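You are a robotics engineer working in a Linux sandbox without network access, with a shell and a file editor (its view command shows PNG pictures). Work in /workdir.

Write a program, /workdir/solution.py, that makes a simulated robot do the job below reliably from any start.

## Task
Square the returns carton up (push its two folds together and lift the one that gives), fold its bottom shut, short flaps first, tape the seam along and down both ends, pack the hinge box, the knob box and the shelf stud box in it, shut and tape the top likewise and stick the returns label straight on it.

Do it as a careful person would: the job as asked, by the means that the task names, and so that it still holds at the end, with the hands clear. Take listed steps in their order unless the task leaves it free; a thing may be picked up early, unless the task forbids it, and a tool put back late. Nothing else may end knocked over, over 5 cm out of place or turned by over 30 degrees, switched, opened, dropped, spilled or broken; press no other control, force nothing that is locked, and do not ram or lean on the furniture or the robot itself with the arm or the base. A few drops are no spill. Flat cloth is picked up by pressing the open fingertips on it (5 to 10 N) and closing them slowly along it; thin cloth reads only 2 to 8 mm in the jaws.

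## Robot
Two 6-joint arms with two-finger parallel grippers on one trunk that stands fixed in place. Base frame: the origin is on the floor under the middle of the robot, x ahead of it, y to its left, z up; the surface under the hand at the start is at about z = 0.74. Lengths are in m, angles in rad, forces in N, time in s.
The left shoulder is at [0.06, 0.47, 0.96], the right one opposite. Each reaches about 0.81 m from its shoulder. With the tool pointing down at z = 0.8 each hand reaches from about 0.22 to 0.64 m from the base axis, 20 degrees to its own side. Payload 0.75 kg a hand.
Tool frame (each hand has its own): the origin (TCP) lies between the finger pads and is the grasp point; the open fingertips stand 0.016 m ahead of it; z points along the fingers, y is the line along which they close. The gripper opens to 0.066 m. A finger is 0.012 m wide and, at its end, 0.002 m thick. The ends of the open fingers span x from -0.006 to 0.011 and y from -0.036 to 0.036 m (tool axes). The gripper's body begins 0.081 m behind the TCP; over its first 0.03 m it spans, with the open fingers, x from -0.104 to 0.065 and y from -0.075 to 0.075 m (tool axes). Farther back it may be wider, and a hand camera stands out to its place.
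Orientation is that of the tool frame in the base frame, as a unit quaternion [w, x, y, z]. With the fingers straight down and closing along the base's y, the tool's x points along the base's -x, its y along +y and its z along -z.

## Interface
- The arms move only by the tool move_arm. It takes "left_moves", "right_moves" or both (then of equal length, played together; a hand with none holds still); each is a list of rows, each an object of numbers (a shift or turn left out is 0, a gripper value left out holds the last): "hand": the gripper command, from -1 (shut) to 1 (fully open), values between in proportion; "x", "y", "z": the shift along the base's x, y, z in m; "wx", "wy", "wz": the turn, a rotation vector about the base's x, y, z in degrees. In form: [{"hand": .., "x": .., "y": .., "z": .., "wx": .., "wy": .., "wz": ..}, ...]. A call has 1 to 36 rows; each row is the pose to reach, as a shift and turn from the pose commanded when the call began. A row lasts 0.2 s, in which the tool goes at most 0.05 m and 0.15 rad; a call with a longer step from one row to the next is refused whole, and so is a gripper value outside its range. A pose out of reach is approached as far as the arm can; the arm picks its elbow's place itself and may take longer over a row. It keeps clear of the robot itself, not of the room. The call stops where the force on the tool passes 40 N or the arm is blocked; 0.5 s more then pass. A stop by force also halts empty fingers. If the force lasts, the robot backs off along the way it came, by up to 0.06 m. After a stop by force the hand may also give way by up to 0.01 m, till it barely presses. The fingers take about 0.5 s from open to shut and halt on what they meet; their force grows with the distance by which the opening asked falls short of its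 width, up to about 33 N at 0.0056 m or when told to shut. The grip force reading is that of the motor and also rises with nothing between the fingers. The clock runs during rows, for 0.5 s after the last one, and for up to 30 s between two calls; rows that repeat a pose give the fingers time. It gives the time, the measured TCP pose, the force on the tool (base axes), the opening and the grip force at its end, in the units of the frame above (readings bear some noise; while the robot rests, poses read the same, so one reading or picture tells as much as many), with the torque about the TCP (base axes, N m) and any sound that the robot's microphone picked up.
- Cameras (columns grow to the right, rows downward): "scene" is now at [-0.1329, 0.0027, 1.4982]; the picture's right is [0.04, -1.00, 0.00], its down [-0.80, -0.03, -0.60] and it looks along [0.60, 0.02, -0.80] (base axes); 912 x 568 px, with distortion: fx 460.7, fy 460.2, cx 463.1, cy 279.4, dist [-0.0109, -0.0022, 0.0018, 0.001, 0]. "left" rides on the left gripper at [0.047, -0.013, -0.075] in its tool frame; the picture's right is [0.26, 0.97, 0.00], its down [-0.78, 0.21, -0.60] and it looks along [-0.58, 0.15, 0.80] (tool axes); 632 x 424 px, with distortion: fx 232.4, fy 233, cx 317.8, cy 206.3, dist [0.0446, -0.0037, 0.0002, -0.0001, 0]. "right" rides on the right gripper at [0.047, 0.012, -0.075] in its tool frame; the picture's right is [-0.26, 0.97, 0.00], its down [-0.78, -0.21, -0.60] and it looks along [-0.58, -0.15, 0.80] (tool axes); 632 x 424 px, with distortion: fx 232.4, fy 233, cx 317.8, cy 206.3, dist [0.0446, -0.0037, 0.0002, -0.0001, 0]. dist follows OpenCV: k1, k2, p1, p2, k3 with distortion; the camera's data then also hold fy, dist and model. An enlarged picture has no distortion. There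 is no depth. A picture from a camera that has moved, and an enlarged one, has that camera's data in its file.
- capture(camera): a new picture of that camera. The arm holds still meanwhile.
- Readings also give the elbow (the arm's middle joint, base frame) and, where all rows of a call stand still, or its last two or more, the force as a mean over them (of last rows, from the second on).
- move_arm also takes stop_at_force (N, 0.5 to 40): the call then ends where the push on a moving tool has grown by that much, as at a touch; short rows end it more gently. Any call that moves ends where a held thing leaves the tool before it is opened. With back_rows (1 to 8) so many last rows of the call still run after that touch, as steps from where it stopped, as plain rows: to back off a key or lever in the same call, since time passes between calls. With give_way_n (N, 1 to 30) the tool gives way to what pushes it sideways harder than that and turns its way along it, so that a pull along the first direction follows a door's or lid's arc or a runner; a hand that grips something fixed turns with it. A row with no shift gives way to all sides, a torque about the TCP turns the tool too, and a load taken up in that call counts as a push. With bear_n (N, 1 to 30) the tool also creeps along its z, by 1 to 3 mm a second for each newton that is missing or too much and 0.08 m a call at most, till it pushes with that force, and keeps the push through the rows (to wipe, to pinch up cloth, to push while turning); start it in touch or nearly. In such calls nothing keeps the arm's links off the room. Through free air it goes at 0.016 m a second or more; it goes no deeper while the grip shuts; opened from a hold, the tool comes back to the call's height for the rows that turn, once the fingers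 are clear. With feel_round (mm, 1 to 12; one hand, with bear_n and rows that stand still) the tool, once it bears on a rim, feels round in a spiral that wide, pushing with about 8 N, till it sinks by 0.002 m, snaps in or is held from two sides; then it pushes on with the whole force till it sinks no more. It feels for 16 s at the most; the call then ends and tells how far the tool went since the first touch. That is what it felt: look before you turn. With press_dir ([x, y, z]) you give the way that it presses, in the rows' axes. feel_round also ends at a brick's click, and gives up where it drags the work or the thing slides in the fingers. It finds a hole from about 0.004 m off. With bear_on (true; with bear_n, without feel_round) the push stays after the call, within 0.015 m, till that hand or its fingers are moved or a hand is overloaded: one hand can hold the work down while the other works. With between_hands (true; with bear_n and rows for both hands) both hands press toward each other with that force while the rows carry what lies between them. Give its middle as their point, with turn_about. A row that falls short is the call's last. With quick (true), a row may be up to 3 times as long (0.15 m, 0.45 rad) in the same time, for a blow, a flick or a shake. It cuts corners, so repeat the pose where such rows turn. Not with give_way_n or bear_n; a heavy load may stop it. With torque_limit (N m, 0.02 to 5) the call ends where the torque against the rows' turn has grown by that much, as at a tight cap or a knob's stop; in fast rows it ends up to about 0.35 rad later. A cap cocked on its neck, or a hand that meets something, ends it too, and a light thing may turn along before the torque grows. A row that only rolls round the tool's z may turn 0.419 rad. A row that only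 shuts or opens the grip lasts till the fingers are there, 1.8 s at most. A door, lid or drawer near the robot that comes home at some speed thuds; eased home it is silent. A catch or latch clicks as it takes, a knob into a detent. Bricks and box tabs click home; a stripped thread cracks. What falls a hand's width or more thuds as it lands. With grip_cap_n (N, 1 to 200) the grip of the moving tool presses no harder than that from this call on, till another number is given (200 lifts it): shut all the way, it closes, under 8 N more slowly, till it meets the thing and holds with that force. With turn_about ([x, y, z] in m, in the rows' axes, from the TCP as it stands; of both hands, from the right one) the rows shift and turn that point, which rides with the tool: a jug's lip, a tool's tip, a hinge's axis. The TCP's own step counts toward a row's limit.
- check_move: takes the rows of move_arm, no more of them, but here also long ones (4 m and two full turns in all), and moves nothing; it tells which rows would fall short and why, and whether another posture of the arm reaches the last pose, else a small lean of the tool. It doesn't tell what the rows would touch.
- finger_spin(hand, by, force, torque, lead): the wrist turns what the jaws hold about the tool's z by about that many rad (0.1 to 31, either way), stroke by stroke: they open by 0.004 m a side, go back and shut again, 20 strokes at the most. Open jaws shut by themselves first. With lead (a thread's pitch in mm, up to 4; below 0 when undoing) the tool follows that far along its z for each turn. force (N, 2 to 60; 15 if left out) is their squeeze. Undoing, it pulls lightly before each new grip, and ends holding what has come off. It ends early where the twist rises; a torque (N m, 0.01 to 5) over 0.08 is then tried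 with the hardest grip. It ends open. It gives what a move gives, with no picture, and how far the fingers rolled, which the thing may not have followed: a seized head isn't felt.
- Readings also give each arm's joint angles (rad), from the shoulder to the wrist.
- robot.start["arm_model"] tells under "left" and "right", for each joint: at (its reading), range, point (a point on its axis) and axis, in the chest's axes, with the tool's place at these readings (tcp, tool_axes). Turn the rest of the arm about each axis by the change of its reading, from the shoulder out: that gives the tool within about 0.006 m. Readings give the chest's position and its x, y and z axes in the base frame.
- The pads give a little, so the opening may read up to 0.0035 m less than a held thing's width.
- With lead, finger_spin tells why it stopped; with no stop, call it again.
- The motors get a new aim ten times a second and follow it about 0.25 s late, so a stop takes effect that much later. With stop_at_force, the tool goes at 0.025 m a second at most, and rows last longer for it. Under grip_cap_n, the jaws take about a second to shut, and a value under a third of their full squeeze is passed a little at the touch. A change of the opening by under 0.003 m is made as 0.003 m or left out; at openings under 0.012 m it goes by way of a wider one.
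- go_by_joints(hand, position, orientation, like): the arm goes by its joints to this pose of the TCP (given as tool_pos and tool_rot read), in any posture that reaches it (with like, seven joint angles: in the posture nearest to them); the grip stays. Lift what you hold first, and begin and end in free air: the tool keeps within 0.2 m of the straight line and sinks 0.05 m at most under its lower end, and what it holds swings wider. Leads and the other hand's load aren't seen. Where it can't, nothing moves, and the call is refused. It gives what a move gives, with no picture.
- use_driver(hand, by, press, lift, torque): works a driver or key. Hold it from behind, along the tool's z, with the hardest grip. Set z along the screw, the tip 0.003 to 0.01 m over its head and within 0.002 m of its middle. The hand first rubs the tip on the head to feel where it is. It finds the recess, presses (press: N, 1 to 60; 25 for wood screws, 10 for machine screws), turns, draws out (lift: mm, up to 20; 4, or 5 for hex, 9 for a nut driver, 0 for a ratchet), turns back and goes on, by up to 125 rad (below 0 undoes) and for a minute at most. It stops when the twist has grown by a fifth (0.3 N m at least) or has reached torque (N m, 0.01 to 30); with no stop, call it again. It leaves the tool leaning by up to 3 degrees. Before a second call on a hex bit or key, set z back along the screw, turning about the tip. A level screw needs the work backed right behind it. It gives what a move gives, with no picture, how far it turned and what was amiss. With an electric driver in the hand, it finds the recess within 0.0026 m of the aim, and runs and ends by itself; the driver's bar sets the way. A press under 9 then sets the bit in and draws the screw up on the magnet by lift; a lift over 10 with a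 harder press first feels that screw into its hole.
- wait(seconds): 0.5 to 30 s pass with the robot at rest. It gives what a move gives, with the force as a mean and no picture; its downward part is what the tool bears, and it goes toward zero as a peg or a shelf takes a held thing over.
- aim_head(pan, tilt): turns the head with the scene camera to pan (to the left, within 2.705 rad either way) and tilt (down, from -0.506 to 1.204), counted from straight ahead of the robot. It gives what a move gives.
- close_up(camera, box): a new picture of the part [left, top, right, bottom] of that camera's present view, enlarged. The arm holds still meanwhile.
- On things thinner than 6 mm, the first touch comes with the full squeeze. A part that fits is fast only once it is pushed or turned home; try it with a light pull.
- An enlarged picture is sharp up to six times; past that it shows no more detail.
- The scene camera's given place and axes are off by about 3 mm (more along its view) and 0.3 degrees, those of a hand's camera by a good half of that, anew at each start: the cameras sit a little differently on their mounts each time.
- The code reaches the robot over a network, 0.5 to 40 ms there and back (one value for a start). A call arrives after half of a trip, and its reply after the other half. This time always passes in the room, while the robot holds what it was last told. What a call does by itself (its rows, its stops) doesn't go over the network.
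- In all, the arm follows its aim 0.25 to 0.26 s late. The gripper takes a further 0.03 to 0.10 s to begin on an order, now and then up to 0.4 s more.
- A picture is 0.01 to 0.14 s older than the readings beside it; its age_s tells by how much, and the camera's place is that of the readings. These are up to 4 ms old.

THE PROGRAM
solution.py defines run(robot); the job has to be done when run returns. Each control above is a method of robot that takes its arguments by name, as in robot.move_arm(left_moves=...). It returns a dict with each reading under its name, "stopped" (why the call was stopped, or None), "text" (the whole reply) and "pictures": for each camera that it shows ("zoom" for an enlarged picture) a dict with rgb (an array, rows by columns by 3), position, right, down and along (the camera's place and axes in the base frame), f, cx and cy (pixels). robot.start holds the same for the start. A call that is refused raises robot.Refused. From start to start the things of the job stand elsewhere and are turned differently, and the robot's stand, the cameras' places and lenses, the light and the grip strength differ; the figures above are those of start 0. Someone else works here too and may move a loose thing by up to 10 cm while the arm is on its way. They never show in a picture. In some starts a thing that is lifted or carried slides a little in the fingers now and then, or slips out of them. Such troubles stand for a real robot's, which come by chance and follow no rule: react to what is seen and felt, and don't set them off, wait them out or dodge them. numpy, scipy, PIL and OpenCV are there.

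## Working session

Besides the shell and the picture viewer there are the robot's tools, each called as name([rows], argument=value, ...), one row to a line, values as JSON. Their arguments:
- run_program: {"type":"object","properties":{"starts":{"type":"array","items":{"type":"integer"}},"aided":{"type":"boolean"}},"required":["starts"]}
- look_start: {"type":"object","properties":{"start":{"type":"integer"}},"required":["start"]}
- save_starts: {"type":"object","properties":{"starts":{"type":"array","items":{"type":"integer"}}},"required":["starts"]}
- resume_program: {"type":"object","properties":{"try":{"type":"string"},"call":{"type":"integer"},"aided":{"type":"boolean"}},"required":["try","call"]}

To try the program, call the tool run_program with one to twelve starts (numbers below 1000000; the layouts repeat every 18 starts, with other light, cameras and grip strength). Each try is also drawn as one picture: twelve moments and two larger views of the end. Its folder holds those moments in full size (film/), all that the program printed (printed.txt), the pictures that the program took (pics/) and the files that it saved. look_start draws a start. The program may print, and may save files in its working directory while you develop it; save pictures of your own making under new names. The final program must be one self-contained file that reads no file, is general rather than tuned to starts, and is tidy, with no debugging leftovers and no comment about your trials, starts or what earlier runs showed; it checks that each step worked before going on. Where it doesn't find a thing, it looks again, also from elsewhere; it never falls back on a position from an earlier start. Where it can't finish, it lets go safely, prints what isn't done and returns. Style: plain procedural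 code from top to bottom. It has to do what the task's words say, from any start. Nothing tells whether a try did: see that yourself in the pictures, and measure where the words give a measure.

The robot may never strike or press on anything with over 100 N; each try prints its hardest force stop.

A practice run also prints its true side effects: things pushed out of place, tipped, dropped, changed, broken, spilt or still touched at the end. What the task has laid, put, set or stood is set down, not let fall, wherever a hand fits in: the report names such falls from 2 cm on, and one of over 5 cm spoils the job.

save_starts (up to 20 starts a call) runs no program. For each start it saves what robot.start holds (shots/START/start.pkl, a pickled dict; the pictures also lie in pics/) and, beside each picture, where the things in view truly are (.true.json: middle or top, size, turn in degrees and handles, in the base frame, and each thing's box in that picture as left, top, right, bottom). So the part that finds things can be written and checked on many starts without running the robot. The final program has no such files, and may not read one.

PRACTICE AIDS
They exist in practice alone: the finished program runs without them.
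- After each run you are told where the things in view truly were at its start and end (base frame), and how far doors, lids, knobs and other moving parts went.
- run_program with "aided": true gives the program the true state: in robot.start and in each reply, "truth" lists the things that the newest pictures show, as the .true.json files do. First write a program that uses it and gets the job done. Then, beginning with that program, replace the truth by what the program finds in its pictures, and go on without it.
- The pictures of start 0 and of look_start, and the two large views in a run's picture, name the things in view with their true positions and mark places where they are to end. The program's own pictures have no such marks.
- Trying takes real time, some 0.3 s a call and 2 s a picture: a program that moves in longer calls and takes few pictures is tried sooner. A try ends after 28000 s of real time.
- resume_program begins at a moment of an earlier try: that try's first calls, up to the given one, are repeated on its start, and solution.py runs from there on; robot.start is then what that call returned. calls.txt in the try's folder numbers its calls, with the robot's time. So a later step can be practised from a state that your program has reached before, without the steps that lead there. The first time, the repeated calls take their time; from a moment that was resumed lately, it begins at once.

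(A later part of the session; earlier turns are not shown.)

```bash
cd /workdir && cat src/b_vision.py
```

```text
# -------------------------------------------------------------- the things

BOXES = {'hinge box': ('green', 0.1, 0.052, 0.038), 'knob box': ('yellow', 0.08, 0.045, 0.038),
         'shelf stud box': ('red', 0.065, 0.042, 0.028)}
# Where each goes in the carton, along its seam and over its floor, so that the short flaps can swing past them.
PACKING = (('hinge box', 0.028, 0), ('knob box', -0.034, 0), ('shelf stud box', 0.003, 0.038))
LABEL_LONG, LABEL_WIDE, LABEL_HEIGHT = 0.114, 0.076, TABLE + 0.075

# The carton: half its outer length and width, its flaps, and the height of its middle either way up.
HALF_LONG, HALF_WIDE, FLAP = 0.1135, 0.0785, 0.075
BOTTOM_UP, UPRIGHT = TABLE + 0.126, TABLE + 0.052

# The tape gun in its own axes: toward the nose, toward the top of the roll, along the roll's axle.
ROLLER, ROLL, GUN_GRIP = vec(0.1415, -0.0505, 0), vec(0.036, 0.0085, 0), vec(-0.046, -0.0175, 0)
GUN_HALF, GUN_SAG = 0.029, 0.015
NOSE = ROLLER + vec(0, -0.01, -GUN_HALF)


def cuboid(centre, R, size):
    return centre + (vec(*np.ndindex(2, 2, 2)) - 0.5) * size @ R.T


def drum(centre, radius, length):
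    return np.array([centre + heading(a) * radius + Z * length * s for a in range(0, 360, 24) for s in (-0.5, 0.5)])


def gun_parts():
    return {'roll': drum(ROLL, 0.054, 0.05), 'roller': drum(ROLLER, 0.012, 2 * GUN_HALF),
            'hub': drum(ROLL, 0.037, 0), 'handle': cuboid(vec(-0.0915, -0.0175, 0), np.eye(3), vec(0.123, 0.018, 0.034))}


def panels(middle, u, e, t, flaps, far_flaps):
    """Walls and flaps of the carton: its long walls run along u, its short ones along e and its tube along t.

    The flaps at the end that t points to, and those at the other, are bent inward by these angles,
    in the order: long at -e, long at +e, short at -u, short at +u.
    """
    walls = [(-e * HALF_WIDE, u * HALF_LONG), (e * HALF_WIDE, u * HALF_LONG),
             (-u * HALF_LONG, e * HALF_WIDE), (u * HALF_LONG, e * HALF_WIDE)]
    parts = []
    for i, (out, along) in enumerate(walls):
        inward = unit(along * (out @ along) / (along @ along) - out)
        parts.append([middle + out + along * a + t * b for a in (-1, 1) for b in (-0.05, 0.05)])
        for end, angle in ((t, flaps[i]), (-t, far_flaps[i])):
            reach = (end * cos(angle) + inward * sin(angle)) * FLAP
            parts.append([middle + out + end * 0.05 + along * a + reach * b for a in (-0.97, 0.97) for b in (0, 1)])
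    return np.array(parts)


def lying_panels(x, y, yaw, skew):
    """The carton on its front wall, with (x, y) under its middle."""
    u = heading(yaw)
    e = u * cos(skew) + Z * sin(skew)
    return panels(vec(x, y, TABLE + 0.004 + 0.075 * e[2]), u, e, heading(yaw + 90), [0] * 4, [0] * 4)


def standing_panels(z, x, y, yaw, skew, *flaps):
    return panels(vec(x, y, z), heading(yaw), heading(yaw + skew), Z, flaps, [0 if z == BOTTOM_UP else 90] * 4)


# ------------------------------------------------------------------ seeing

def project(picture, points):
    d = np.asarray(points) - picture['position']
    depth = np.maximum(d @ picture['along'], 0.01)
    x, y = d @ picture['right'] / depth, d @ picture['down'] / depth
    if 'dist' in picture:
        r2 = np.minimum(x * x + y * y, 4)
        bulge = 1 + picture['dist'][0] * r2 + picture['dist'][1] * r2 * r2
        x, y = x * bulge, y * bulge
    return np.stack([picture['cx'] + picture['f'] * x, picture['cy'] + picture['f'] * y], -1)


def on_level(picture, pixel, z):
    """Where a pixel's ray meets the height z, lens distortion aside."""
    ray = (picture['along'] + picture['right'] * (pixel[0] - picture['cx']) / picture['f']
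           + picture['down'] * (pixel[1] - picture['cy']) / picture['f'])
    return picture['position'] + ray * (z - picture['position'][2]) / min(ray[2], -0.01)


def sample(picture, layer, points):
    where = project(picture, points).astype(np.float32)
    return cv2.remap(layer.astype(np.float32), where[..., 0], where[..., 1], cv2.INTER_LINEAR)


def log_colour(picture):
    return np.log(cv2.GaussianBlur(picture['rgb'].astype(np.float32), (0, 0), 0.9) + 4)


def wood_colour(picture, points):
    """The middling colour of the brighter half of these points of the table."""
    seen = sample(picture, log_colour(picture), points).reshape(-1, 3)
    seen = seen[(seen[:, 0] > seen[:, 2]) & (seen.min(1) > 2)]
    if len(seen) < 50:
        raise RuntimeError('the table is not in view')
    return np.median(seen[seen.mean(1) >= np.median(seen.mean(1))], axis=0)


def sort_colours(picture, wood):
    """Adds masks of the colours, judged against the table's wood so that the light does not matter."""
    r, g, b = np.moveaxis(log_colour(picture) - wood, -1, 0)
    red, yellow = r - g, g - b
    picture.update(
        green=(red < -0.3) & (yellow > -0.2), yellow=(yellow > 0.35) & (yellow - 2.6 * red > 0.1),
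        red=(red > 0.36) & (yellow < 0.3), blue=(red < -0.3) & (yellow < -0.42),
        orange=(red > 0.17) & (yellow > 0.27) & (yellow - 2.6 * red < 0.1),
        card=(red > 0.05) & (red < 0.42) & (yellow > -0.03), wood=(np.abs(red) <= 0.05) & (np.abs(yellow) < 0.11),
        white=(yellow < -0.11) & (red > -0.3) & (g > -0.25), dark=(yellow < -0.1) & (red > -0.3) & (g < -0.55))
    return picture


def look(camera='scene'):
    picture = dict(call('capture', camera=camera)['pictures'][camera])
    for key in ('position', 'right', 'down', 'along'):
        picture[key] = np.asarray(picture[key], float)
    S[camera + ' view'] = picture
    if camera == 'scene':
        grid = np.stack(np.meshgrid(np.arange(0.34, 0.6, 0.005), np.arange(-0.6, 0.38, 0.005), TABLE), -1)[:, :, 0]
        if 'wood' not in S:
            S['wood'] = wood_colour(picture, grid)
        return sort_colours(picture, S['wood'])
    grid = np.stack(np.meshgrid(*[np.linspace(-0.15, 0.15, 40)] * 2, 0), -1)[:, :, 0]
    return sort_colours(picture, wood_colour(picture, at_height(measured(camera)[0], TABLE) + grid))


def look_close(point, size):
    """An enlarged view from the head of a region that is about size high."""
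    view = S['scene view']
    height, width = view['rgb'].shape[:2]
    half = min(view['f'] * size / 2 / ((point - view['position']) @ view['along']), height / 2 - 1)
    half = vec(half * width / height, half)
    centre = np.clip(project(view, point), half, vec(width, height) - half)
    picture = dict(call('close_up', camera='scene', box=np.r_[centre - half, centre + half].astype(int).tolist())
                   ['pictures']['zoom'])
    for key in ('position', 'right', 'down', 'along'):
        picture[key] = np.asarray(picture[key], float)
    picture.update(rgb=cv2.resize(picture['rgb'], None, fx=0.5, fy=0.5, interpolation=cv2.INTER_AREA),
                   f=picture['f'] / 2, cx=picture['cx'] / 2 - 0.25, cy=picture['cy'] / 2 - 0.25)
    return sort_colours(picture, S['wood'])


def morph(mask, operation, size):
    return cv2.morphologyEx(mask.astype(np.uint8), operation, np.ones((size, size), np.uint8)) > 0


def patches(mask, most=4):
    """The largest connected parts of a mask."""
    count, labels, stats, _ = cv2.connectedComponentsWithStats(mask.astype(np.uint8))
    return [labels == i + 1 for i in np.argsort(-stats[1:, cv2.CC_STAT_AREA])[:most]
            if stats[i + 1, cv2.CC_STAT_AREA] >= 30]


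def hull(mask):
    outline = cv2.convexHull(cv2.findNonZero(mask.astype(np.uint8)))
    return cv2.fillConvexPoly(np.zeros(mask.shape, np.uint8), outline, 1) > 0


def middle_of(mask):
    return np.argwhere(mask).mean(0)[::-1]


def draw(picture, parts):
    """The silhouette of convex parts, each given by its corners."""
    canvas = np.zeros(picture['rgb'].shape[:2], np.uint8)
    for corners in (project(picture, parts) * 16).astype(np.int32):
        cv2.fillConvexPoly(canvas, cv2.convexHull(corners), 1, cv2.LINE_8, 4)
    return canvas


def fit(picture, layers, guesses, steps, stiffness=0.0):
    """Fits shapes to masks. A layer is (mask, pixels that tell nothing, parts as a function of the values).

    Gives the best values and how well shapes and masks then overlap, from 0 to 1. A value that strays by its
    step from the first guess costs its stiffness, as a share of the masks' area.
    """
    weights = [np.where(mask, 1, np.where(hidden, 0, -1)).astype(np.float32) for mask, hidden, _ in layers]
    area = max(sum(mask.sum() for mask, _, _ in layers), 1)
    steps, first = vec(*steps), vec(*guesses[0])

    def cost(values):
        cover = 0
        for weight, (_, _, parts) in zip(weights, layers):
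            canvas = draw(picture, parts(*values))
            x, y, w, h = cv2.boundingRect(canvas)
            cover += np.sum(weight[y:y + h, x:x + w] * canvas[y:y + h, x:x + w])
        return np.sum(stiffness * ((values - first) / steps) ** 2) - cover / area

    values = min((vec(*guess) for guess in guesses), key=cost)
    for scale in (1, -0.5, 0.25):
        simplex = np.vstack([values, values + np.diag(steps * scale)])
        values = minimize(cost, values, method='Nelder-Mead',
                          options=dict(initial_simplex=simplex, maxfev=40 * len(values), fatol=2e-4, xatol=1e3)).x
    drawn = [draw(picture, parts(*values)) > 0 for _, _, parts in layers]
    both = sum((shape & mask).sum() for shape, (mask, _, _) in zip(drawn, layers))
    either = sum((shape & ~hidden | mask).sum() for shape, (mask, hidden, _) in zip(drawn, layers))
    return values, both / max(either, 1)


def on_table(point):
    return S['near edge'] - 0.04 < point[0] < 0.9 and -0.95 < point[1] < S['left edge'] + 0.02


def find_cuboid(picture, candidates, hidden, size, z):
    """Middle and yaw of the level cuboid that fits one of the masks; None if none fits."""
    parts = lambda x, y, yaw: [cuboid(vec(x, y, z), turn(Z, yaw), size)]
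    for mask in map(hull, candidates):
        x, y, _ = on_level(picture, middle_of(mask), z)
        if on_table((x, y)) and 0.45 < mask.sum() / max(draw(picture, parts(x, y, 45)).sum(), 1) < 1.6:
            values, match = fit(picture, [(mask, hidden, parts)],
                                [(x, y, yaw) for yaw in range(-90, 90, 12)], (0.005, 0.005, 8))
            if match > 0.7:
                return vec(values[0], values[1], z), wrap(values[2], 180)


def box_masks(picture, name):
    """Patches of a box's colour, joined across the white panels on it."""
    gap = int(picture['f'] * 0.012 / (picture['position'][2] - TABLE)) | 1
    return patches(morph(picture[BOXES[name][0]], cv2.MORPH_CLOSE, gap), 8)


def find_box(picture, name):
    size = vec(*BOXES[name][1:])
    return find_cuboid(picture, box_masks(picture, name), picture['dark'], size, TABLE + size[2] / 2)


def label_masks(picture):
    """White patches that dark surrounds."""
    around = morph(picture['dark'], cv2.MORPH_DILATE, 7)
    return [mask for mask in patches(morph(picture['white'], cv2.MORPH_OPEN, 4), 16)
            if np.mean(around[morph(hull(mask), cv2.MORPH_GRADIENT, 3)]) > 0.6]


def find_label(picture):
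    """The label on its feeder: its middle, and the heading from its free end to the other."""
    return find_cuboid(picture, label_masks(picture), False, vec(LABEL_LONG, LABEL_WIDE, 0), LABEL_HEIGHT)


def lying_gun(x, y, yaw, face):
    """Middle and axes of the gun on the table; face is 1 with the roll to the left of the handle, else -1."""
    return vec(x, y, TABLE + GUN_HALF), turn(Z, yaw) @ np.diag([1, face, face])


def find_gun(picture):
    """The tape gun lying on one of its sides, as (x, y, yaw, face), from its blue hub and handle."""
    parts, best = gun_parts(), (0.7, None)
    blue = [(hull(mask), on_level(picture, middle_of(mask), TABLE + 0.045))
            for mask in patches(morph(picture['blue'], cv2.MORPH_OPEN, 3), 8)]
    blue = [found for found in blue if on_table(found[1] + X * 0.05)][:3]
    for (hub, front), (handle, back), face in ((a, b, face) for a in blue for b in blue for face in (1, -1)):
        if 0.08 < np.linalg.norm(front - back) < 0.17:
            def placed(part, lift):
                return lambda x, y, yaw: [vec(x, y, TABLE + lift) + parts[part] @ lying_gun(x, y, yaw, face)[1].T]
            yaw = bearing(front - back) - 11.5 * face
            x, y, _ = front - lying_gun(0, 0, yaw, face)[1] @ ROLL
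            values, match = fit(picture, [(hub, False, placed('hub', 0.054)),
                                          (handle, picture['dark'], placed('handle', GUN_HALF))],
                                [(x, y, yaw)], (0.005, 0.005, 3))
            best = max(best, (match, (*values, face)), key=lambda found: found[0])
    return best[1]


def find_hanging_gun(picture, middle, R):
    """Corrects the middle and axes of the gun in the hand for a slip, a shift and two turns; None if it is not there."""
    def pose(slip, aside, swing, tilt):
        swung = R @ turn(Y, swing) @ turn(Z, tilt)
        return middle + R @ (GUN_GRIP + X * slip + Z * aside) - swung @ GUN_GRIP, swung

    placed = lambda part: lambda *values: [pose(*values)[0] + part @ pose(*values)[1].T]
    tape = np.vstack([gun_parts()['roll'], drum(ROLLER, 0.012, 0.05)])
    layers = []
    for colour, part in (('blue', gun_parts()['handle']), ('orange', tape)):
        near = morph(draw(picture, placed(part)(0, 0, 0, 0)), cv2.MORPH_DILATE, 15)
        found = [mask for mask in patches(morph(picture[colour], cv2.MORPH_OPEN, 3), 8) if near[mask].mean() > 0.3]
        if not found:
            return None
        layers.append((np.any(found, axis=0), picture['dark'], placed(part)))
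    values, match = fit(picture, layers, [(0, 0, swing, 0) for swing in (0, -20, -10, 10, 20)], (0.01, 0.005, 4, 3),
                        vec(0.005, 0, 0, 0.004))
    return pose(*values) if match > 0.5 else None


def find_tape(picture, O, yaw):
    """The places along the seam that are seen to be bare, and whether tape runs down the near wall."""
    u, n = heading(yaw), heading(yaw + 90)

    def bare(point, run):
        points = np.array([[point + run * a + n * b for a in (-0.004, 0, 0.004)] for b in np.linspace(-0.018, 0.018, 10)])
        tape, card = (sample(picture, mask, points).sum() for mask in (picture['orange'], picture['card'] & ~picture['orange']))
        return card > max(tape, 4)

    gaps = [along for along in np.linspace(-0.099, 0.099, 10) if bare(lid(O) + u * along, u)]
    return gaps, not any(bare(lid(O) - u * HALF_LONG - Z * down, Z) for down in (0.016, 0.037))


def find_table(picture):
    """The table's near and left edges, and the leaflet that stands on it as blocks."""
    xs, ys = np.arange(0.2, 1.1, 0.005), np.arange(-0.95, 0.8, 0.005)
    grid = np.stack(np.meshgrid(xs, ys, TABLE, indexing='ij'), -1)[:, :, 0]
    wood = patches(morph(sample(picture, picture['wood'] | picture['card'], grid) > 0.5, cv2.MORPH_OPEN, 5), 1)
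    if not wood:
        return None
    rows, columns = wood[0].any(1), wood[0].any(0)
    near = np.median(xs[wood[0].argmax(0)][columns])
    left = np.median(ys[::-1][wood[0][:, ::-1].argmax(1)][rows])
    paper = (sample(picture, picture['white'], grid) > 0.5) & morph(hull(wood[0]), cv2.MORPH_ERODE, 5)
    blocks = []
    for sheet in patches(morph(paper, cv2.MORPH_CLOSE, 3), 1):
        sheet = hull(sheet)
        across = np.flatnonzero(sheet.any(0))
        if len(across) > 50:
            inner = across[len(across) // 4:-len(across) // 4]
            slope, x0 = np.polyfit(ys[inner], xs[sheet.argmax(0)[inner]], 1)
            foot = ys[across][xs[sheet.argmax(0)[across]] < x0 + slope * ys[across] + 0.03]
            yaw = -np.degrees(np.arctan(slope))
            middle = vec(x0 + slope * foot.mean(), foot.mean(), 0)
            blocks = [block(middle + heading(yaw) * (0.1 + back), yaw, 0.2, np.ptp(foot) + 0.02, TABLE + top)
                      for back, top in ((0, 0.06), (0.02, 0.13), (0.045, 0.2), (0.07, 0.27))]
    return near, left, blocks


def find_carton(picture, parts, guess, steps, stiffness=0.0):
    """Fits the carton to the card in view; the first values are x, y and yaw."""
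    card = patches(morph(picture['card'], cv2.MORPH_OPEN, 3), 6)
    near = morph(draw(picture, parts(*guess)), cv2.MORPH_DILATE, 9)
    card = [mask for i, mask in enumerate(card) if i == 0 or near[mask].mean() > 0.7]
    if not card:
        return vec(*guess), 0
    card = np.any(card, axis=0)
    shift = on_level(picture, middle_of(card), 0.83) - on_level(picture, middle_of(near), 0.83) if near.any() else 0 * X
    guesses = [guess] + [(guess[0] + shift[0] * k, guess[1] + shift[1] * k, guess[2] + yaw, *guess[3:])
                         for k in (0.5, 1) for yaw in range(-45, 46, 15)]
    beside = picture['wood'] | picture['white'] & ~hull(card)
    return fit(picture, [(card, ~beside, parts)], guesses, steps, stiffness)
```

```bash
cd /workdir && cat src/c_poses.py src/d_places.py src/e_find.py
```

```text
# ------------------------------------------------------ poses for the steps
# Each function gives poses, or (left, right) pairs of them, for a carton whose middle is at O and whose seam
# has the heading yaw. The same poses serve to choose the places to work at and to do the work.

def dragging(hand, point, lean):
    """Shut fingertips on a point, leaning out from the shoulder."""
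    return tip_at(point, leaning(unit((point - shoulder(hand)) * FLAT), lean), -1, TIP_EDGE)


def on_box(centre, way, lean, above, grip):
    """Fingers astride a box whose length lies along way."""
    return tip_at(at_height(centre, TABLE + 0.015 + above) + way * 0.014, leaning(way, lean), grip)


def at_folds(F, yaw, gap, skew=0):
    """Open fingertips against the two folds of the lying carton, whose walls stand at skew."""
    u, share = heading(yaw), max(skew - 25, 0) / 65
    return (tip_at(F - u * (0.185 + gap), leaning(u, 45 + 5 * share), 1),
            tip_at(F + u * (0.035 + gap + 0.15 * cos(skew)) + Z * 0.15 * sin(skew), leaning(-u, 30 + 25 * share), 1))


def on_flap(hinge, yaw, rise, grip):
    """Pinches a flap that points from its hinge toward the robot, risen by some degrees."""
    along = Z * sin(rise) - heading(yaw + 90) * cos(rise)
    return hinge + along * 0.055, axes(-along, heading(yaw)), grip


def upper_hinge(F, yaw, skew):
    """Where the upper bottom flap of the lying tube is hinged."""
    return F + heading(yaw) * (0.15 * cos(skew) - 0.075) - heading(yaw + 90) * 0.05 + Z * (0.004 + 0.15 * sin(skew))


def standing_up(O, skew):
    """Carries the upper bottom flap of the lying tube up and over, so that it comes to stand around O."""
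    height = 0.15 * sin(skew)
    feet = at_height(O, TABLE) - X * height / 2 - Y * 0.04 * cos(skew)
    radius, last = np.hypot(0.175, height), np.degrees(np.arctan2(0.175, -height))
    return [on_flap(feet + (Z * sin(a) - X * cos(a)) * radius, -90, rise, -1)
            for a, rise in zip(np.linspace(75, last, 5), np.linspace(75, 88, 5))]


def short_flap_pinch(O, yaw, skew, lean, grip, bends=(0, 0)):
    """Fingers astride both short flaps of the standing tube, which are bent inward by some degrees."""
    u, e = heading(yaw), heading(yaw + skew)
    pair = []
    for s, bend in zip((-1, 1), bends):
        out = np.cross(e, Z) * s
        along = Z * cos(lean) + out * sin(lean)
        pair.append((O + u * s * 0.1115 - e * 0.015 + Z * 0.048 + (Z * cos(bend) - out * sin(bend)) * 0.055,
                     turn(np.cross(e, along), 22) @ axes(-along, -e), grip))
    return pair


def folding(O, way, half, angle, radius, lean):
    """Open fingers on the backs of two facing flaps that stand at an angle; way runs from the left to the right one."""
    spot = vec(-0.006 + 0.017 * np.clip((angle - 30) / 50, 0, 1), 0, 0.016)
    return [tip_at(O + Z * 0.05 - inward * half + (inward * sin(angle) + Z * cos(angle)) * radius
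                   + (Z * sin(angle) - inward * cos(angle)) * 0.0035, leaning(inward, lean), 1, spot)
            for inward in (way, -way)]


def first_folds(O, yaw):
    return [folding(O - Z * 0.002, heading(yaw), 0.11, *stage) for stage in (
        (-25, 0.062, 38), (15, 0.062, 38), (35, 0.06, 38), (55, 0.055, 38), (75, 0.05, 38), (110, 0.042, 38),
        (138, 0.04, 32))]


def deep_folds(O, yaw):
    """Shut fingertips push the short flaps on, down between the standing long ones and out toward their walls."""
    u, n = heading(yaw), heading(yaw + 90)
    return [[tip_at(O + Z * 0.0475 + n * 0.03 - inward * 0.11 + (inward * sin(angle) + Z * cos(angle)) * radius
                    + (Z * sin(angle) - inward * cos(angle)) * 0.005, axes(n * 0.32 + inward * slant - Z, -n), -1)
             for inward in (u, -u)] for angle, radius, slant in (
        (40, 0.055, 0.35), (70, 0.05, 0.35), (95, 0.047, 0.32), (120, 0.043, 0.24), (145, 0.04, 0.12), (170, 0.04, 0.03))]


def closing(O, yaw, angle):
    """Open fingers on the backs of both long flaps."""
    return folding(O + Z * 0.001 - heading(yaw) * 0.025, heading(yaw - 90), 0.075, angle, 0.064 - angle * 1e-4, 55)


def turning(O, yaw, normal, gap, shut=True):
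    """Shut fingertips on two facing walls; normal is the heading that the left one of them faces.

    The hands lie flatter and lower on a carton that is not shut, to keep off its standing flaps.
    """
    half = HALF_LONG if abs(wrap(normal - yaw, 180)) < 45 else HALF_WIDE
    lean, swerve, height = (38, 42, 0.03) if shut else (58, 28, -0.005)
    spot, middle = heading(normal) * (half + gap), O + Z * height
    way = heading(normal + np.clip(90 - normal, -swerve, swerve))
    return tip_at(middle + spot, leaning(-way, lean), -1), tip_at(middle - spot, leaning(way, lean), -1)


def turning_round(O, shut=True):
    """The ends of the strokes that turn the carton all the way round."""
    return [turning(O, normal - side, normal, 0.02, shut) for normal in (44, 136) for side in (0, 90)]


def lid(O):
    """The middle of the carton's shut upper face."""
    return O + Z * 0.055


def on_lid(O, yaw, along, across, above, hand, grip):
    """Fingertips on the shut long flaps, reaching in from the hand's side."""
    n = heading(yaw + 90)
    return tip_at(lid(O) + heading(yaw) * along + n * across + Z * above, leaning(-n * SIDE[hand], 58), grip, TIP_EDGE)


def holding_seam(O, yaw, above):
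    """The left fingers lie across the near half of the seam and keep both long flaps down."""
    return on_lid(O, yaw, -0.065, -0.022, above, 'left', 0)


def gun_axes(yaw, tilt):
    nose = heading(yaw) * cos(tilt) - Z * sin(tilt)
    top = heading(yaw) * sin(tilt) + Z * cos(tilt)
    return np.column_stack([nose, top, np.cross(nose, top)])


def gun_in_hand():
    """The gun's middle and axes in the right tool's frame."""
    return S.get('gun in hand', (vec(-0.044, 0.0175, -0.007), np.diag([-1.0, 1, -1])))


def roller_in_hand():
    offset, in_hand = gun_in_hand()
    return offset + in_hand @ ROLLER


def gun_load():
    offset, in_hand = gun_in_hand()
    return offset + np.vstack([gun_parts()['roll'][::3], gun_parts()['roller'][::5]]) @ in_hand.T


def holding_gun(point, R, spot=ROLLER):
    """The right hand's pose that gives the gun the axes R and puts a spot of it on a point."""
    offset, in_hand = gun_in_hand()
    return tip_at(point, R @ in_hand.T, -1, offset + in_hand @ spot)


def rolling_up(gun, swerve):
    """From the gun on its side, the right hand rolls it upright on its nose, and lifts it."""
    middle, R = lying_gun(*gun)
    nose, upright = middle + R @ NOSE, gun_axes(swerve, 40)
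    return ([holding_gun(nose + Z * 0.005 * min(share * 10, 1), part_turn(R, upright, share), NOSE)
             for share in np.linspace(0, 0.7, 8)] + [holding_gun(nose + vec(-0.05, 0, 0.08), upright, NOSE)])


def taping(O, yaw, along, above):
    """The gun, nose down, with its roller's axle this far along the seam and over the lid."""
    return holding_gun(lid(O) + heading(yaw) * along + Z * above, gun_axes(yaw, 87))


def rolling_over(O, yaw, roll, gap, pitch):
    """The left fingertips are the pivot; the open right hand rolls the carton by the other long wall."""
    n, up = heading(yaw + 90), Z * cos(roll) + heading(yaw) * sin(roll)
    R = axes(n * cos(pitch) - up * sin(pitch), -up * cos(pitch) - n * sin(pitch))
    return (tip_at(O + n * (HALF_WIDE + gap), leaning(heading(yaw * 0.5 - 80), 62), -1),
            tip_at(O - n * (HALF_WIDE + gap), R, 1, vec(0.002, 0, 0.016)))


def flipping(start, end, yaw, gap=0):
    high = at_height(start, 0.937), at_height(end, 0.937)
    stages = ([(start, 180, -15)] + [(high[0] + (high[1] - high[0]) * k, 180 - 180 * k, 0) for k in np.linspace(0, 1, 13)]
              + [(end + Z * 0.02, 0, 25), (end, 0, 27)])
    return [rolling_over(O, yaw, roll, gap, pitch) for O, roll, pitch in stages]


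def beside(O, yaw, across, above, lean):
    """Open fingertips at both sides of the seam."""
    n = heading(yaw + 90)
    return [tip_at(O + Z * above + n * s * across, leaning(-n * s, lean), 1) for s in (1, -1)]


def spreading(O, yaw):
    return [beside(O, yaw, *stage) for stage in (
        (0.04, 0.15, 45), (0.04, 0.103, 42), (0.09, 0.098, 40), (0.115, 0.078, 35), (0.12, 0.053, 32), (0.117, 0.03, 30))]


def in_carton(O, yaw, along, above):
    """The left hand with a box across the open carton, this far above its floor."""
    n = heading(yaw + 90)
    return on_box(O + heading(yaw) * along - n * 0.01, -n, 16, 0.007 + above, None)


def short_folds(O, yaw):
    """Shut fingertips reach in from the sides: the left behind the near flap, the right behind the far one."""
    u = heading(yaw)
    return [[tip_at(O + Z * 0.0475 - inward * 0.11 + (inward * sin(angle) + Z * cos(angle)) * radius
                    + (Z * sin(angle) - inward * cos(angle)) * 0.006, leaning(heading(yaw + way), lean), -1)
             for inward, way in ((u, -65), (-u, 82))] for angle, radius, lean in (
        (-30, 0.06, 45), (0, 0.06, 45), (20, 0.06, 42), (40, 0.06, 38), (60, 0.06, 35), (80, 0.055, 32),
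        (100, 0.05, 28), (120, 0.047, 24), (140, 0.045, 20), (160, 0.045, 20))]


def long_folds(O, yaw):
    """The long flaps are taken from outside, those of the top from below, as they have been spread."""
    start = ([closing(O, yaw, -45)] if O[2] == BOTTOM_UP else
             [beside(O, yaw, *stage) for stage in ((0.175, 0.06, 55), (0.135, 0.068, 55), (0.11, 0.098, 55))])
    return start + [closing(O, yaw, angle) for angle in (0, 12, 25, 38, 52, 65, 78, 90, 96)]


def holding_label(point, yaw, pitch, grip):
    """The left hand, closing up and down, with its fingers pitched down along the heading yaw."""
    z = heading(yaw) * cos(pitch) - Z * sin(pitch)
    return point, axes(z, heading(yaw + 90)), grip


def at_feeder(label, along, above, pitch, swerve):
    """Half open fingertips, one over the other, this far in from the label's free end."""
    centre, yaw = label
    R = holding_label(centre, yaw + swerve, pitch, None)[1]
    return tip_at(centre + heading(yaw) * (along - LABEL_LONG / 2) + Z * above, R, 0.4)


def label_spot(O, yaw):
    return lid(O) + heading(yaw + 90) * 0.03


def dabbing(point, yaw):
    return tip_at(point, leaning(heading(yaw + 90), 30), -1, TIP_EDGE)


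# ---------------------------------------------------------- places to work
# For a carton over the origin with its seam at some heading, each to_... function gives what a step needs:
# the poses of the left hand, those of the right hand, points that the carton and the tape gun take up,
# and how far behind the table's near edge the carton's middle has to lie.

PLACES = np.array([(x, y, 0) for x in np.arange(0.31, 0.52, 0.01) for y in np.arange(-0.3, 0.1, 0.01)])
SEAM_YAWS = (-10, 0, -20, 10, -30)
SETBACK = {BOTTOM_UP: 0.115, UPRIGHT: 0.085}
LYING, BOTTOM, TOP = Z * TABLE, Z * BOTTOM_UP, Z * UPRIGHT


def footprint(yaw, half_long=HALF_LONG, half_wide=HALF_WIDE):
    return [heading(yaw) * a * half_long + heading(yaw + 90) * b * half_wide + Z * 0.75
            for a in np.linspace(-1, 1, 7) for b in np.linspace(-1, 1, 5)]


def to_drag(yaw):
    return [dragging('left', vec(0.4, -0.2, TABLE) - heading(yaw) * 0.13, 45)], [], footprint(yaw, 0.185, 0.125), 0.06


def to_square(yaw):
    left, right = zip(at_folds(LYING, yaw, 0.022), at_folds(LYING, yaw, 0, 40), at_folds(LYING, yaw, 0, 88))
    pinch = on_flap(upper_hinge(LYING, yaw, 48), yaw, 45, 0.6)
    return left, right + (pinch, shifted(pinch, -0.03 * pinch[1][:, 2])), footprint(yaw, 0.185, 0.125), 0.06


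def to_stand(yaw):
    left, right = short_flap_pinch(BOTTOM, yaw, 48, 15, 0.6)
    return [left], [right] + standing_up(BOTTOM, 48), footprint(yaw, 0.165, 0.07), 0.09


def to_fold_short(yaw):
    pairs = [short_flap_pinch(BOTTOM, yaw, skew, 10, -1) for skew in (90, 143)]
    return (*zip(*pairs, *first_folds(BOTTOM, yaw), *deep_folds(BOTTOM, yaw)), footprint(yaw), 0.1)


def to_turn(z, shut):
    disc = [point for yaw in range(0, 180, 30) for point in footprint(yaw)]
    return lambda yaw: (*zip(*turning_round(Z * z, shut)), disc, SETBACK[z])


def to_tape(z):
    def needs(yaw):
        poses = [taping(Z * z, yaw, *spot) for spot in ((-0.015, 0.012), (0.14, 0.03), (0.14, -0.05))]
        gun = hand_points(poses, gun_load())[:, len(GRIPPER) + len(FINGERS):].reshape(-1, 3)
        return [holding_seam(Z * z, yaw, 0)], poses, footprint(yaw) + list(gun), SETBACK[z]
    return needs


def to_shut(z):
    def needs(yaw):
        left, right = zip(*long_folds(Z * z, yaw))
        hold, tape, solid, setback = to_tape(z)(yaw)
        return list(left) + hold, list(right) + tape, solid, setback
    return needs


def to_lift(yaw):
    return (*zip(*flipping(BOTTOM, TOP, yaw)[:2]), footprint(yaw), 0.11)


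def to_pack(yaw):
    left, right = zip(*flipping(BOTTOM, TOP, yaw)[1:], *spreading(TOP, yaw), *short_folds(TOP, yaw))
    boxes = [in_carton(TOP, yaw, along, above) for _, along, above in PACKING] + [in_carton(TOP, yaw, 0, 0.125)]
    legs = [heading(yaw) * 0.17 * cos(a) + heading(yaw + 90) * side * HALF_WIDE + Z * (0.937 + 0.17 * sin(a))
            for a in (-40, -20, 0, 20) for side in (-1, 1)]
    shut_left, shut_right, solid, setback = to_shut(UPRIGHT)(yaw)
    return list(left) + boxes + shut_left, list(right) + shut_right, solid + legs, setback


def to_label(yaw):
    spot, u = label_spot(TOP, yaw), heading(yaw)
    return ([holding_label(spot - u * back + Z * above, yaw, 20, -1) for back, above in ((0.055, 0.08), (0.085, 0.01))],
            [dabbing(spot + u * along, yaw) for along in (-0.043, 0.04)], footprint(yaw), 0.085)


def margin(needs, yaw, blocks, places):
    left, right, solid, setback = needs(yaw)
    return np.min([clearance(np.array(solid), blocks, places), places[:, 0] - S['near edge'] - setback]
                  + [ease(hand, poses, blocks, places) for hand, poses in zip(HANDS, (left, right)) if poses], axis=0)


def choose(needs, yaws, here, blocks):
    """The place near here and the heading that suit a step best, and the margin that they leave."""
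    best = None
    for rank, yaw in enumerate(yaws):
        margins = margin(needs, yaw, blocks, PLACES)
        scores = np.minimum(margins, 0.025) - 0.05 * np.linalg.norm(PLACES - here * FLAT, axis=1) - 0.001 * rank
        if best is None or scores.max() > best[0]:
            best = scores.max(), PLACES[scores.argmax()], yaw, margins[scores.argmax()]
    return best[1:]


def suits(needs, O, yaw, best):
    """Whether the step can as well be done where the carton is."""
    return margin(needs, yaw, obstacles('carton'), (O * FLAT)[None])[0] > min(0.012, best - 0.006)


def plan_work():
    """Notes the room that the work on the carton will take, so that the boxes can be kept out of it."""
    blocks = obstacles('carton', *BOXES)
    here, yaw = S['carton']
    cloud = []
    for needs, yaws in ((to_square, (-90, -80, -100)), (to_stand, [-90]), (to_fold_short, [-90]),
                        (to_turn(BOTTOM_UP, False), [0]), (to_shut(BOTTOM_UP), SEAM_YAWS),
                        (to_turn(BOTTOM_UP, True), [0]), (to_pack, SEAM_YAWS)):
        here, yaw, _ = choose(needs, yaws, here, blocks)
        left, right, solid, _ = needs(yaw)
        cloud += [here + solid, here + hand_points(list(left) + list(right)).reshape(-1, 3)]
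    S['work room'] = np.vstack(cloud)
    S['packing place'] = here, yaw


# ---------------------------------------------------------- keeping track

def face(pan, tilt=0.9):
    if S.get('gaze') != (pan, tilt):
        call('aim_head', pan=pan, tilt=tilt)
        S['gaze'] = pan, tilt
    return look()


def search(what, finder):
    """Looks for a thing from the head; if need be with the empty hands out of the way and from other angles."""
    found = finder(face(-0.1))
    if found:
        return found
    stand_clear([hand for hand in HANDS if not S['busy'][hand]])
    for gaze in ((-0.1, 0.95), (-0.5, 0.9), (0.3, 0.9), (-0.1, 0.7)):
        found = finder(face(*gaze))
        if found:
            face(-0.1)
            return found
    raise RuntimeError('I cannot find ' + what)


def see(what, finder, place):
    """Finds a thing in an enlarged view of where it was, else by a search."""
    if what in S:
        found = finder(look_close(place(S[what]), 0.3))
        if found and np.linalg.norm(place(found) - place(S[what])) < 0.06:
            S[what] = found
            return found
    found = search('the ' + what, finder)
    S[what] = finder(look_close(place(found), 0.3)) or found
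    return S[what]


def box_block(name, centre, yaw):
    return block(centre, yaw, *BOXES[name][1:3], TABLE + BOXES[name][3])


def see_box(name):
    centre, yaw = see(name, lambda picture: find_box(picture, name), lambda found: found[0])
    S['blocks'][name] = [box_block(name, centre, yaw)]
    return centre, yaw


def see_label():
    centre, yaw = see('label', find_label, lambda found: found[0])
    S['blocks']['feeder'] = [block(centre + heading(yaw) * 0.026, yaw, 0.12, 0.118, LABEL_HEIGHT),
                             block(centre, yaw, LABEL_LONG, LABEL_WIDE, LABEL_HEIGHT)]
    return centre, yaw


def see_gun():
    found = see('tape gun', find_gun, lambda found: lying_gun(*found)[0])
    middle, R = lying_gun(*found)
    S['blocks']['gun'] = [block(middle + R @ spot, found[2], length, width, TABLE + 0.058) for spot, length, width in (
        (ROLL, 0.1, 0.1), (vec(-0.09, -0.0175, 0), 0.13, 0.024), (vec(0.11, -0.035, 0), 0.09, 0.06))]
    return found


def see_carton(parts, z, rest=(), steps=(), stiffness=0.0):
    """Finds the carton by a model of it; gives the model's values after x, y and yaw."""
    O, yaw = S['carton']

    def finder(picture):
        values, match = find_carton(picture, parts, (O[0], O[1], yaw, *rest), (0.01, 0.01, 4, *steps), stiffness)
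        return match > 0.82 and list(values)

    x, y, yaw, *rest = finder(look_close(at_height(O, z + 0.03), 0.46)) or search('the carton', finder)
    corners = parts(x, y, yaw, *rest).reshape(-1, 3)
    size = np.ptp(corners @ turn(Z, yaw), axis=0)
    S['carton'] = vec(x, y, z), yaw
    S['blocks']['carton'] = [block((x, y), yaw, size[0], size[1], corners[:, 2].max() + 0.004)]
    return rest


def see_flat():
    see_carton(lambda x, y, yaw: lying_panels(x, y, yaw, 2), TABLE)
    return S['carton']


def see_tube(skew):
    """Finds the carton on its feet with all flaps open; gives the angle between its walls and its short flaps' bends."""
    skew, *flaps = see_carton(lambda *values: standing_panels(BOTTOM_UP, *values), BOTTOM_UP, (skew, 0, 0, 0, 0),
                              (8, 10, 10, 10, 10), vec(0, 0, 0, 0, 1, 1, 1, 1) * 0.001)
    return skew, flaps[2:]


def see_standing():
    """Finds the squared carton, whose upper flaps stand about as noted (long ones, short ones)."""
    z, (long, short) = S['carton'][0][2], S['flaps']
    if min(long, short) >= 90:
        see_carton(lambda x, y, yaw: standing_panels(z, x, y, yaw, 90, 90, 90, 90, 90), z)
    else:
        see_carton(lambda x, y, yaw, *flaps: standing_panels(z, x, y, yaw, 90, *flaps), z, (long, long, short, short),
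                   (10, 10, 10, 10), vec(0, 0, 0, 1, 1, 1, 1) * 0.001)
    return S['carton']


def survey():
    stand_clear()
    S['near edge'], S['left edge'], S['blocks']['leaflet'] = search('the table', find_table)
    see_label()
    S['gun home'] = see_gun()
    for name in BOXES:
        see_box(name)
    card = search('the carton', lambda picture: patches(morph(picture['card'], cv2.MORPH_OPEN, 3), 1))[0]
    S['carton'] = on_level(S['scene view'], middle_of(card), TABLE), -90
    see_flat()
    see_flat()
    plan_work()
```

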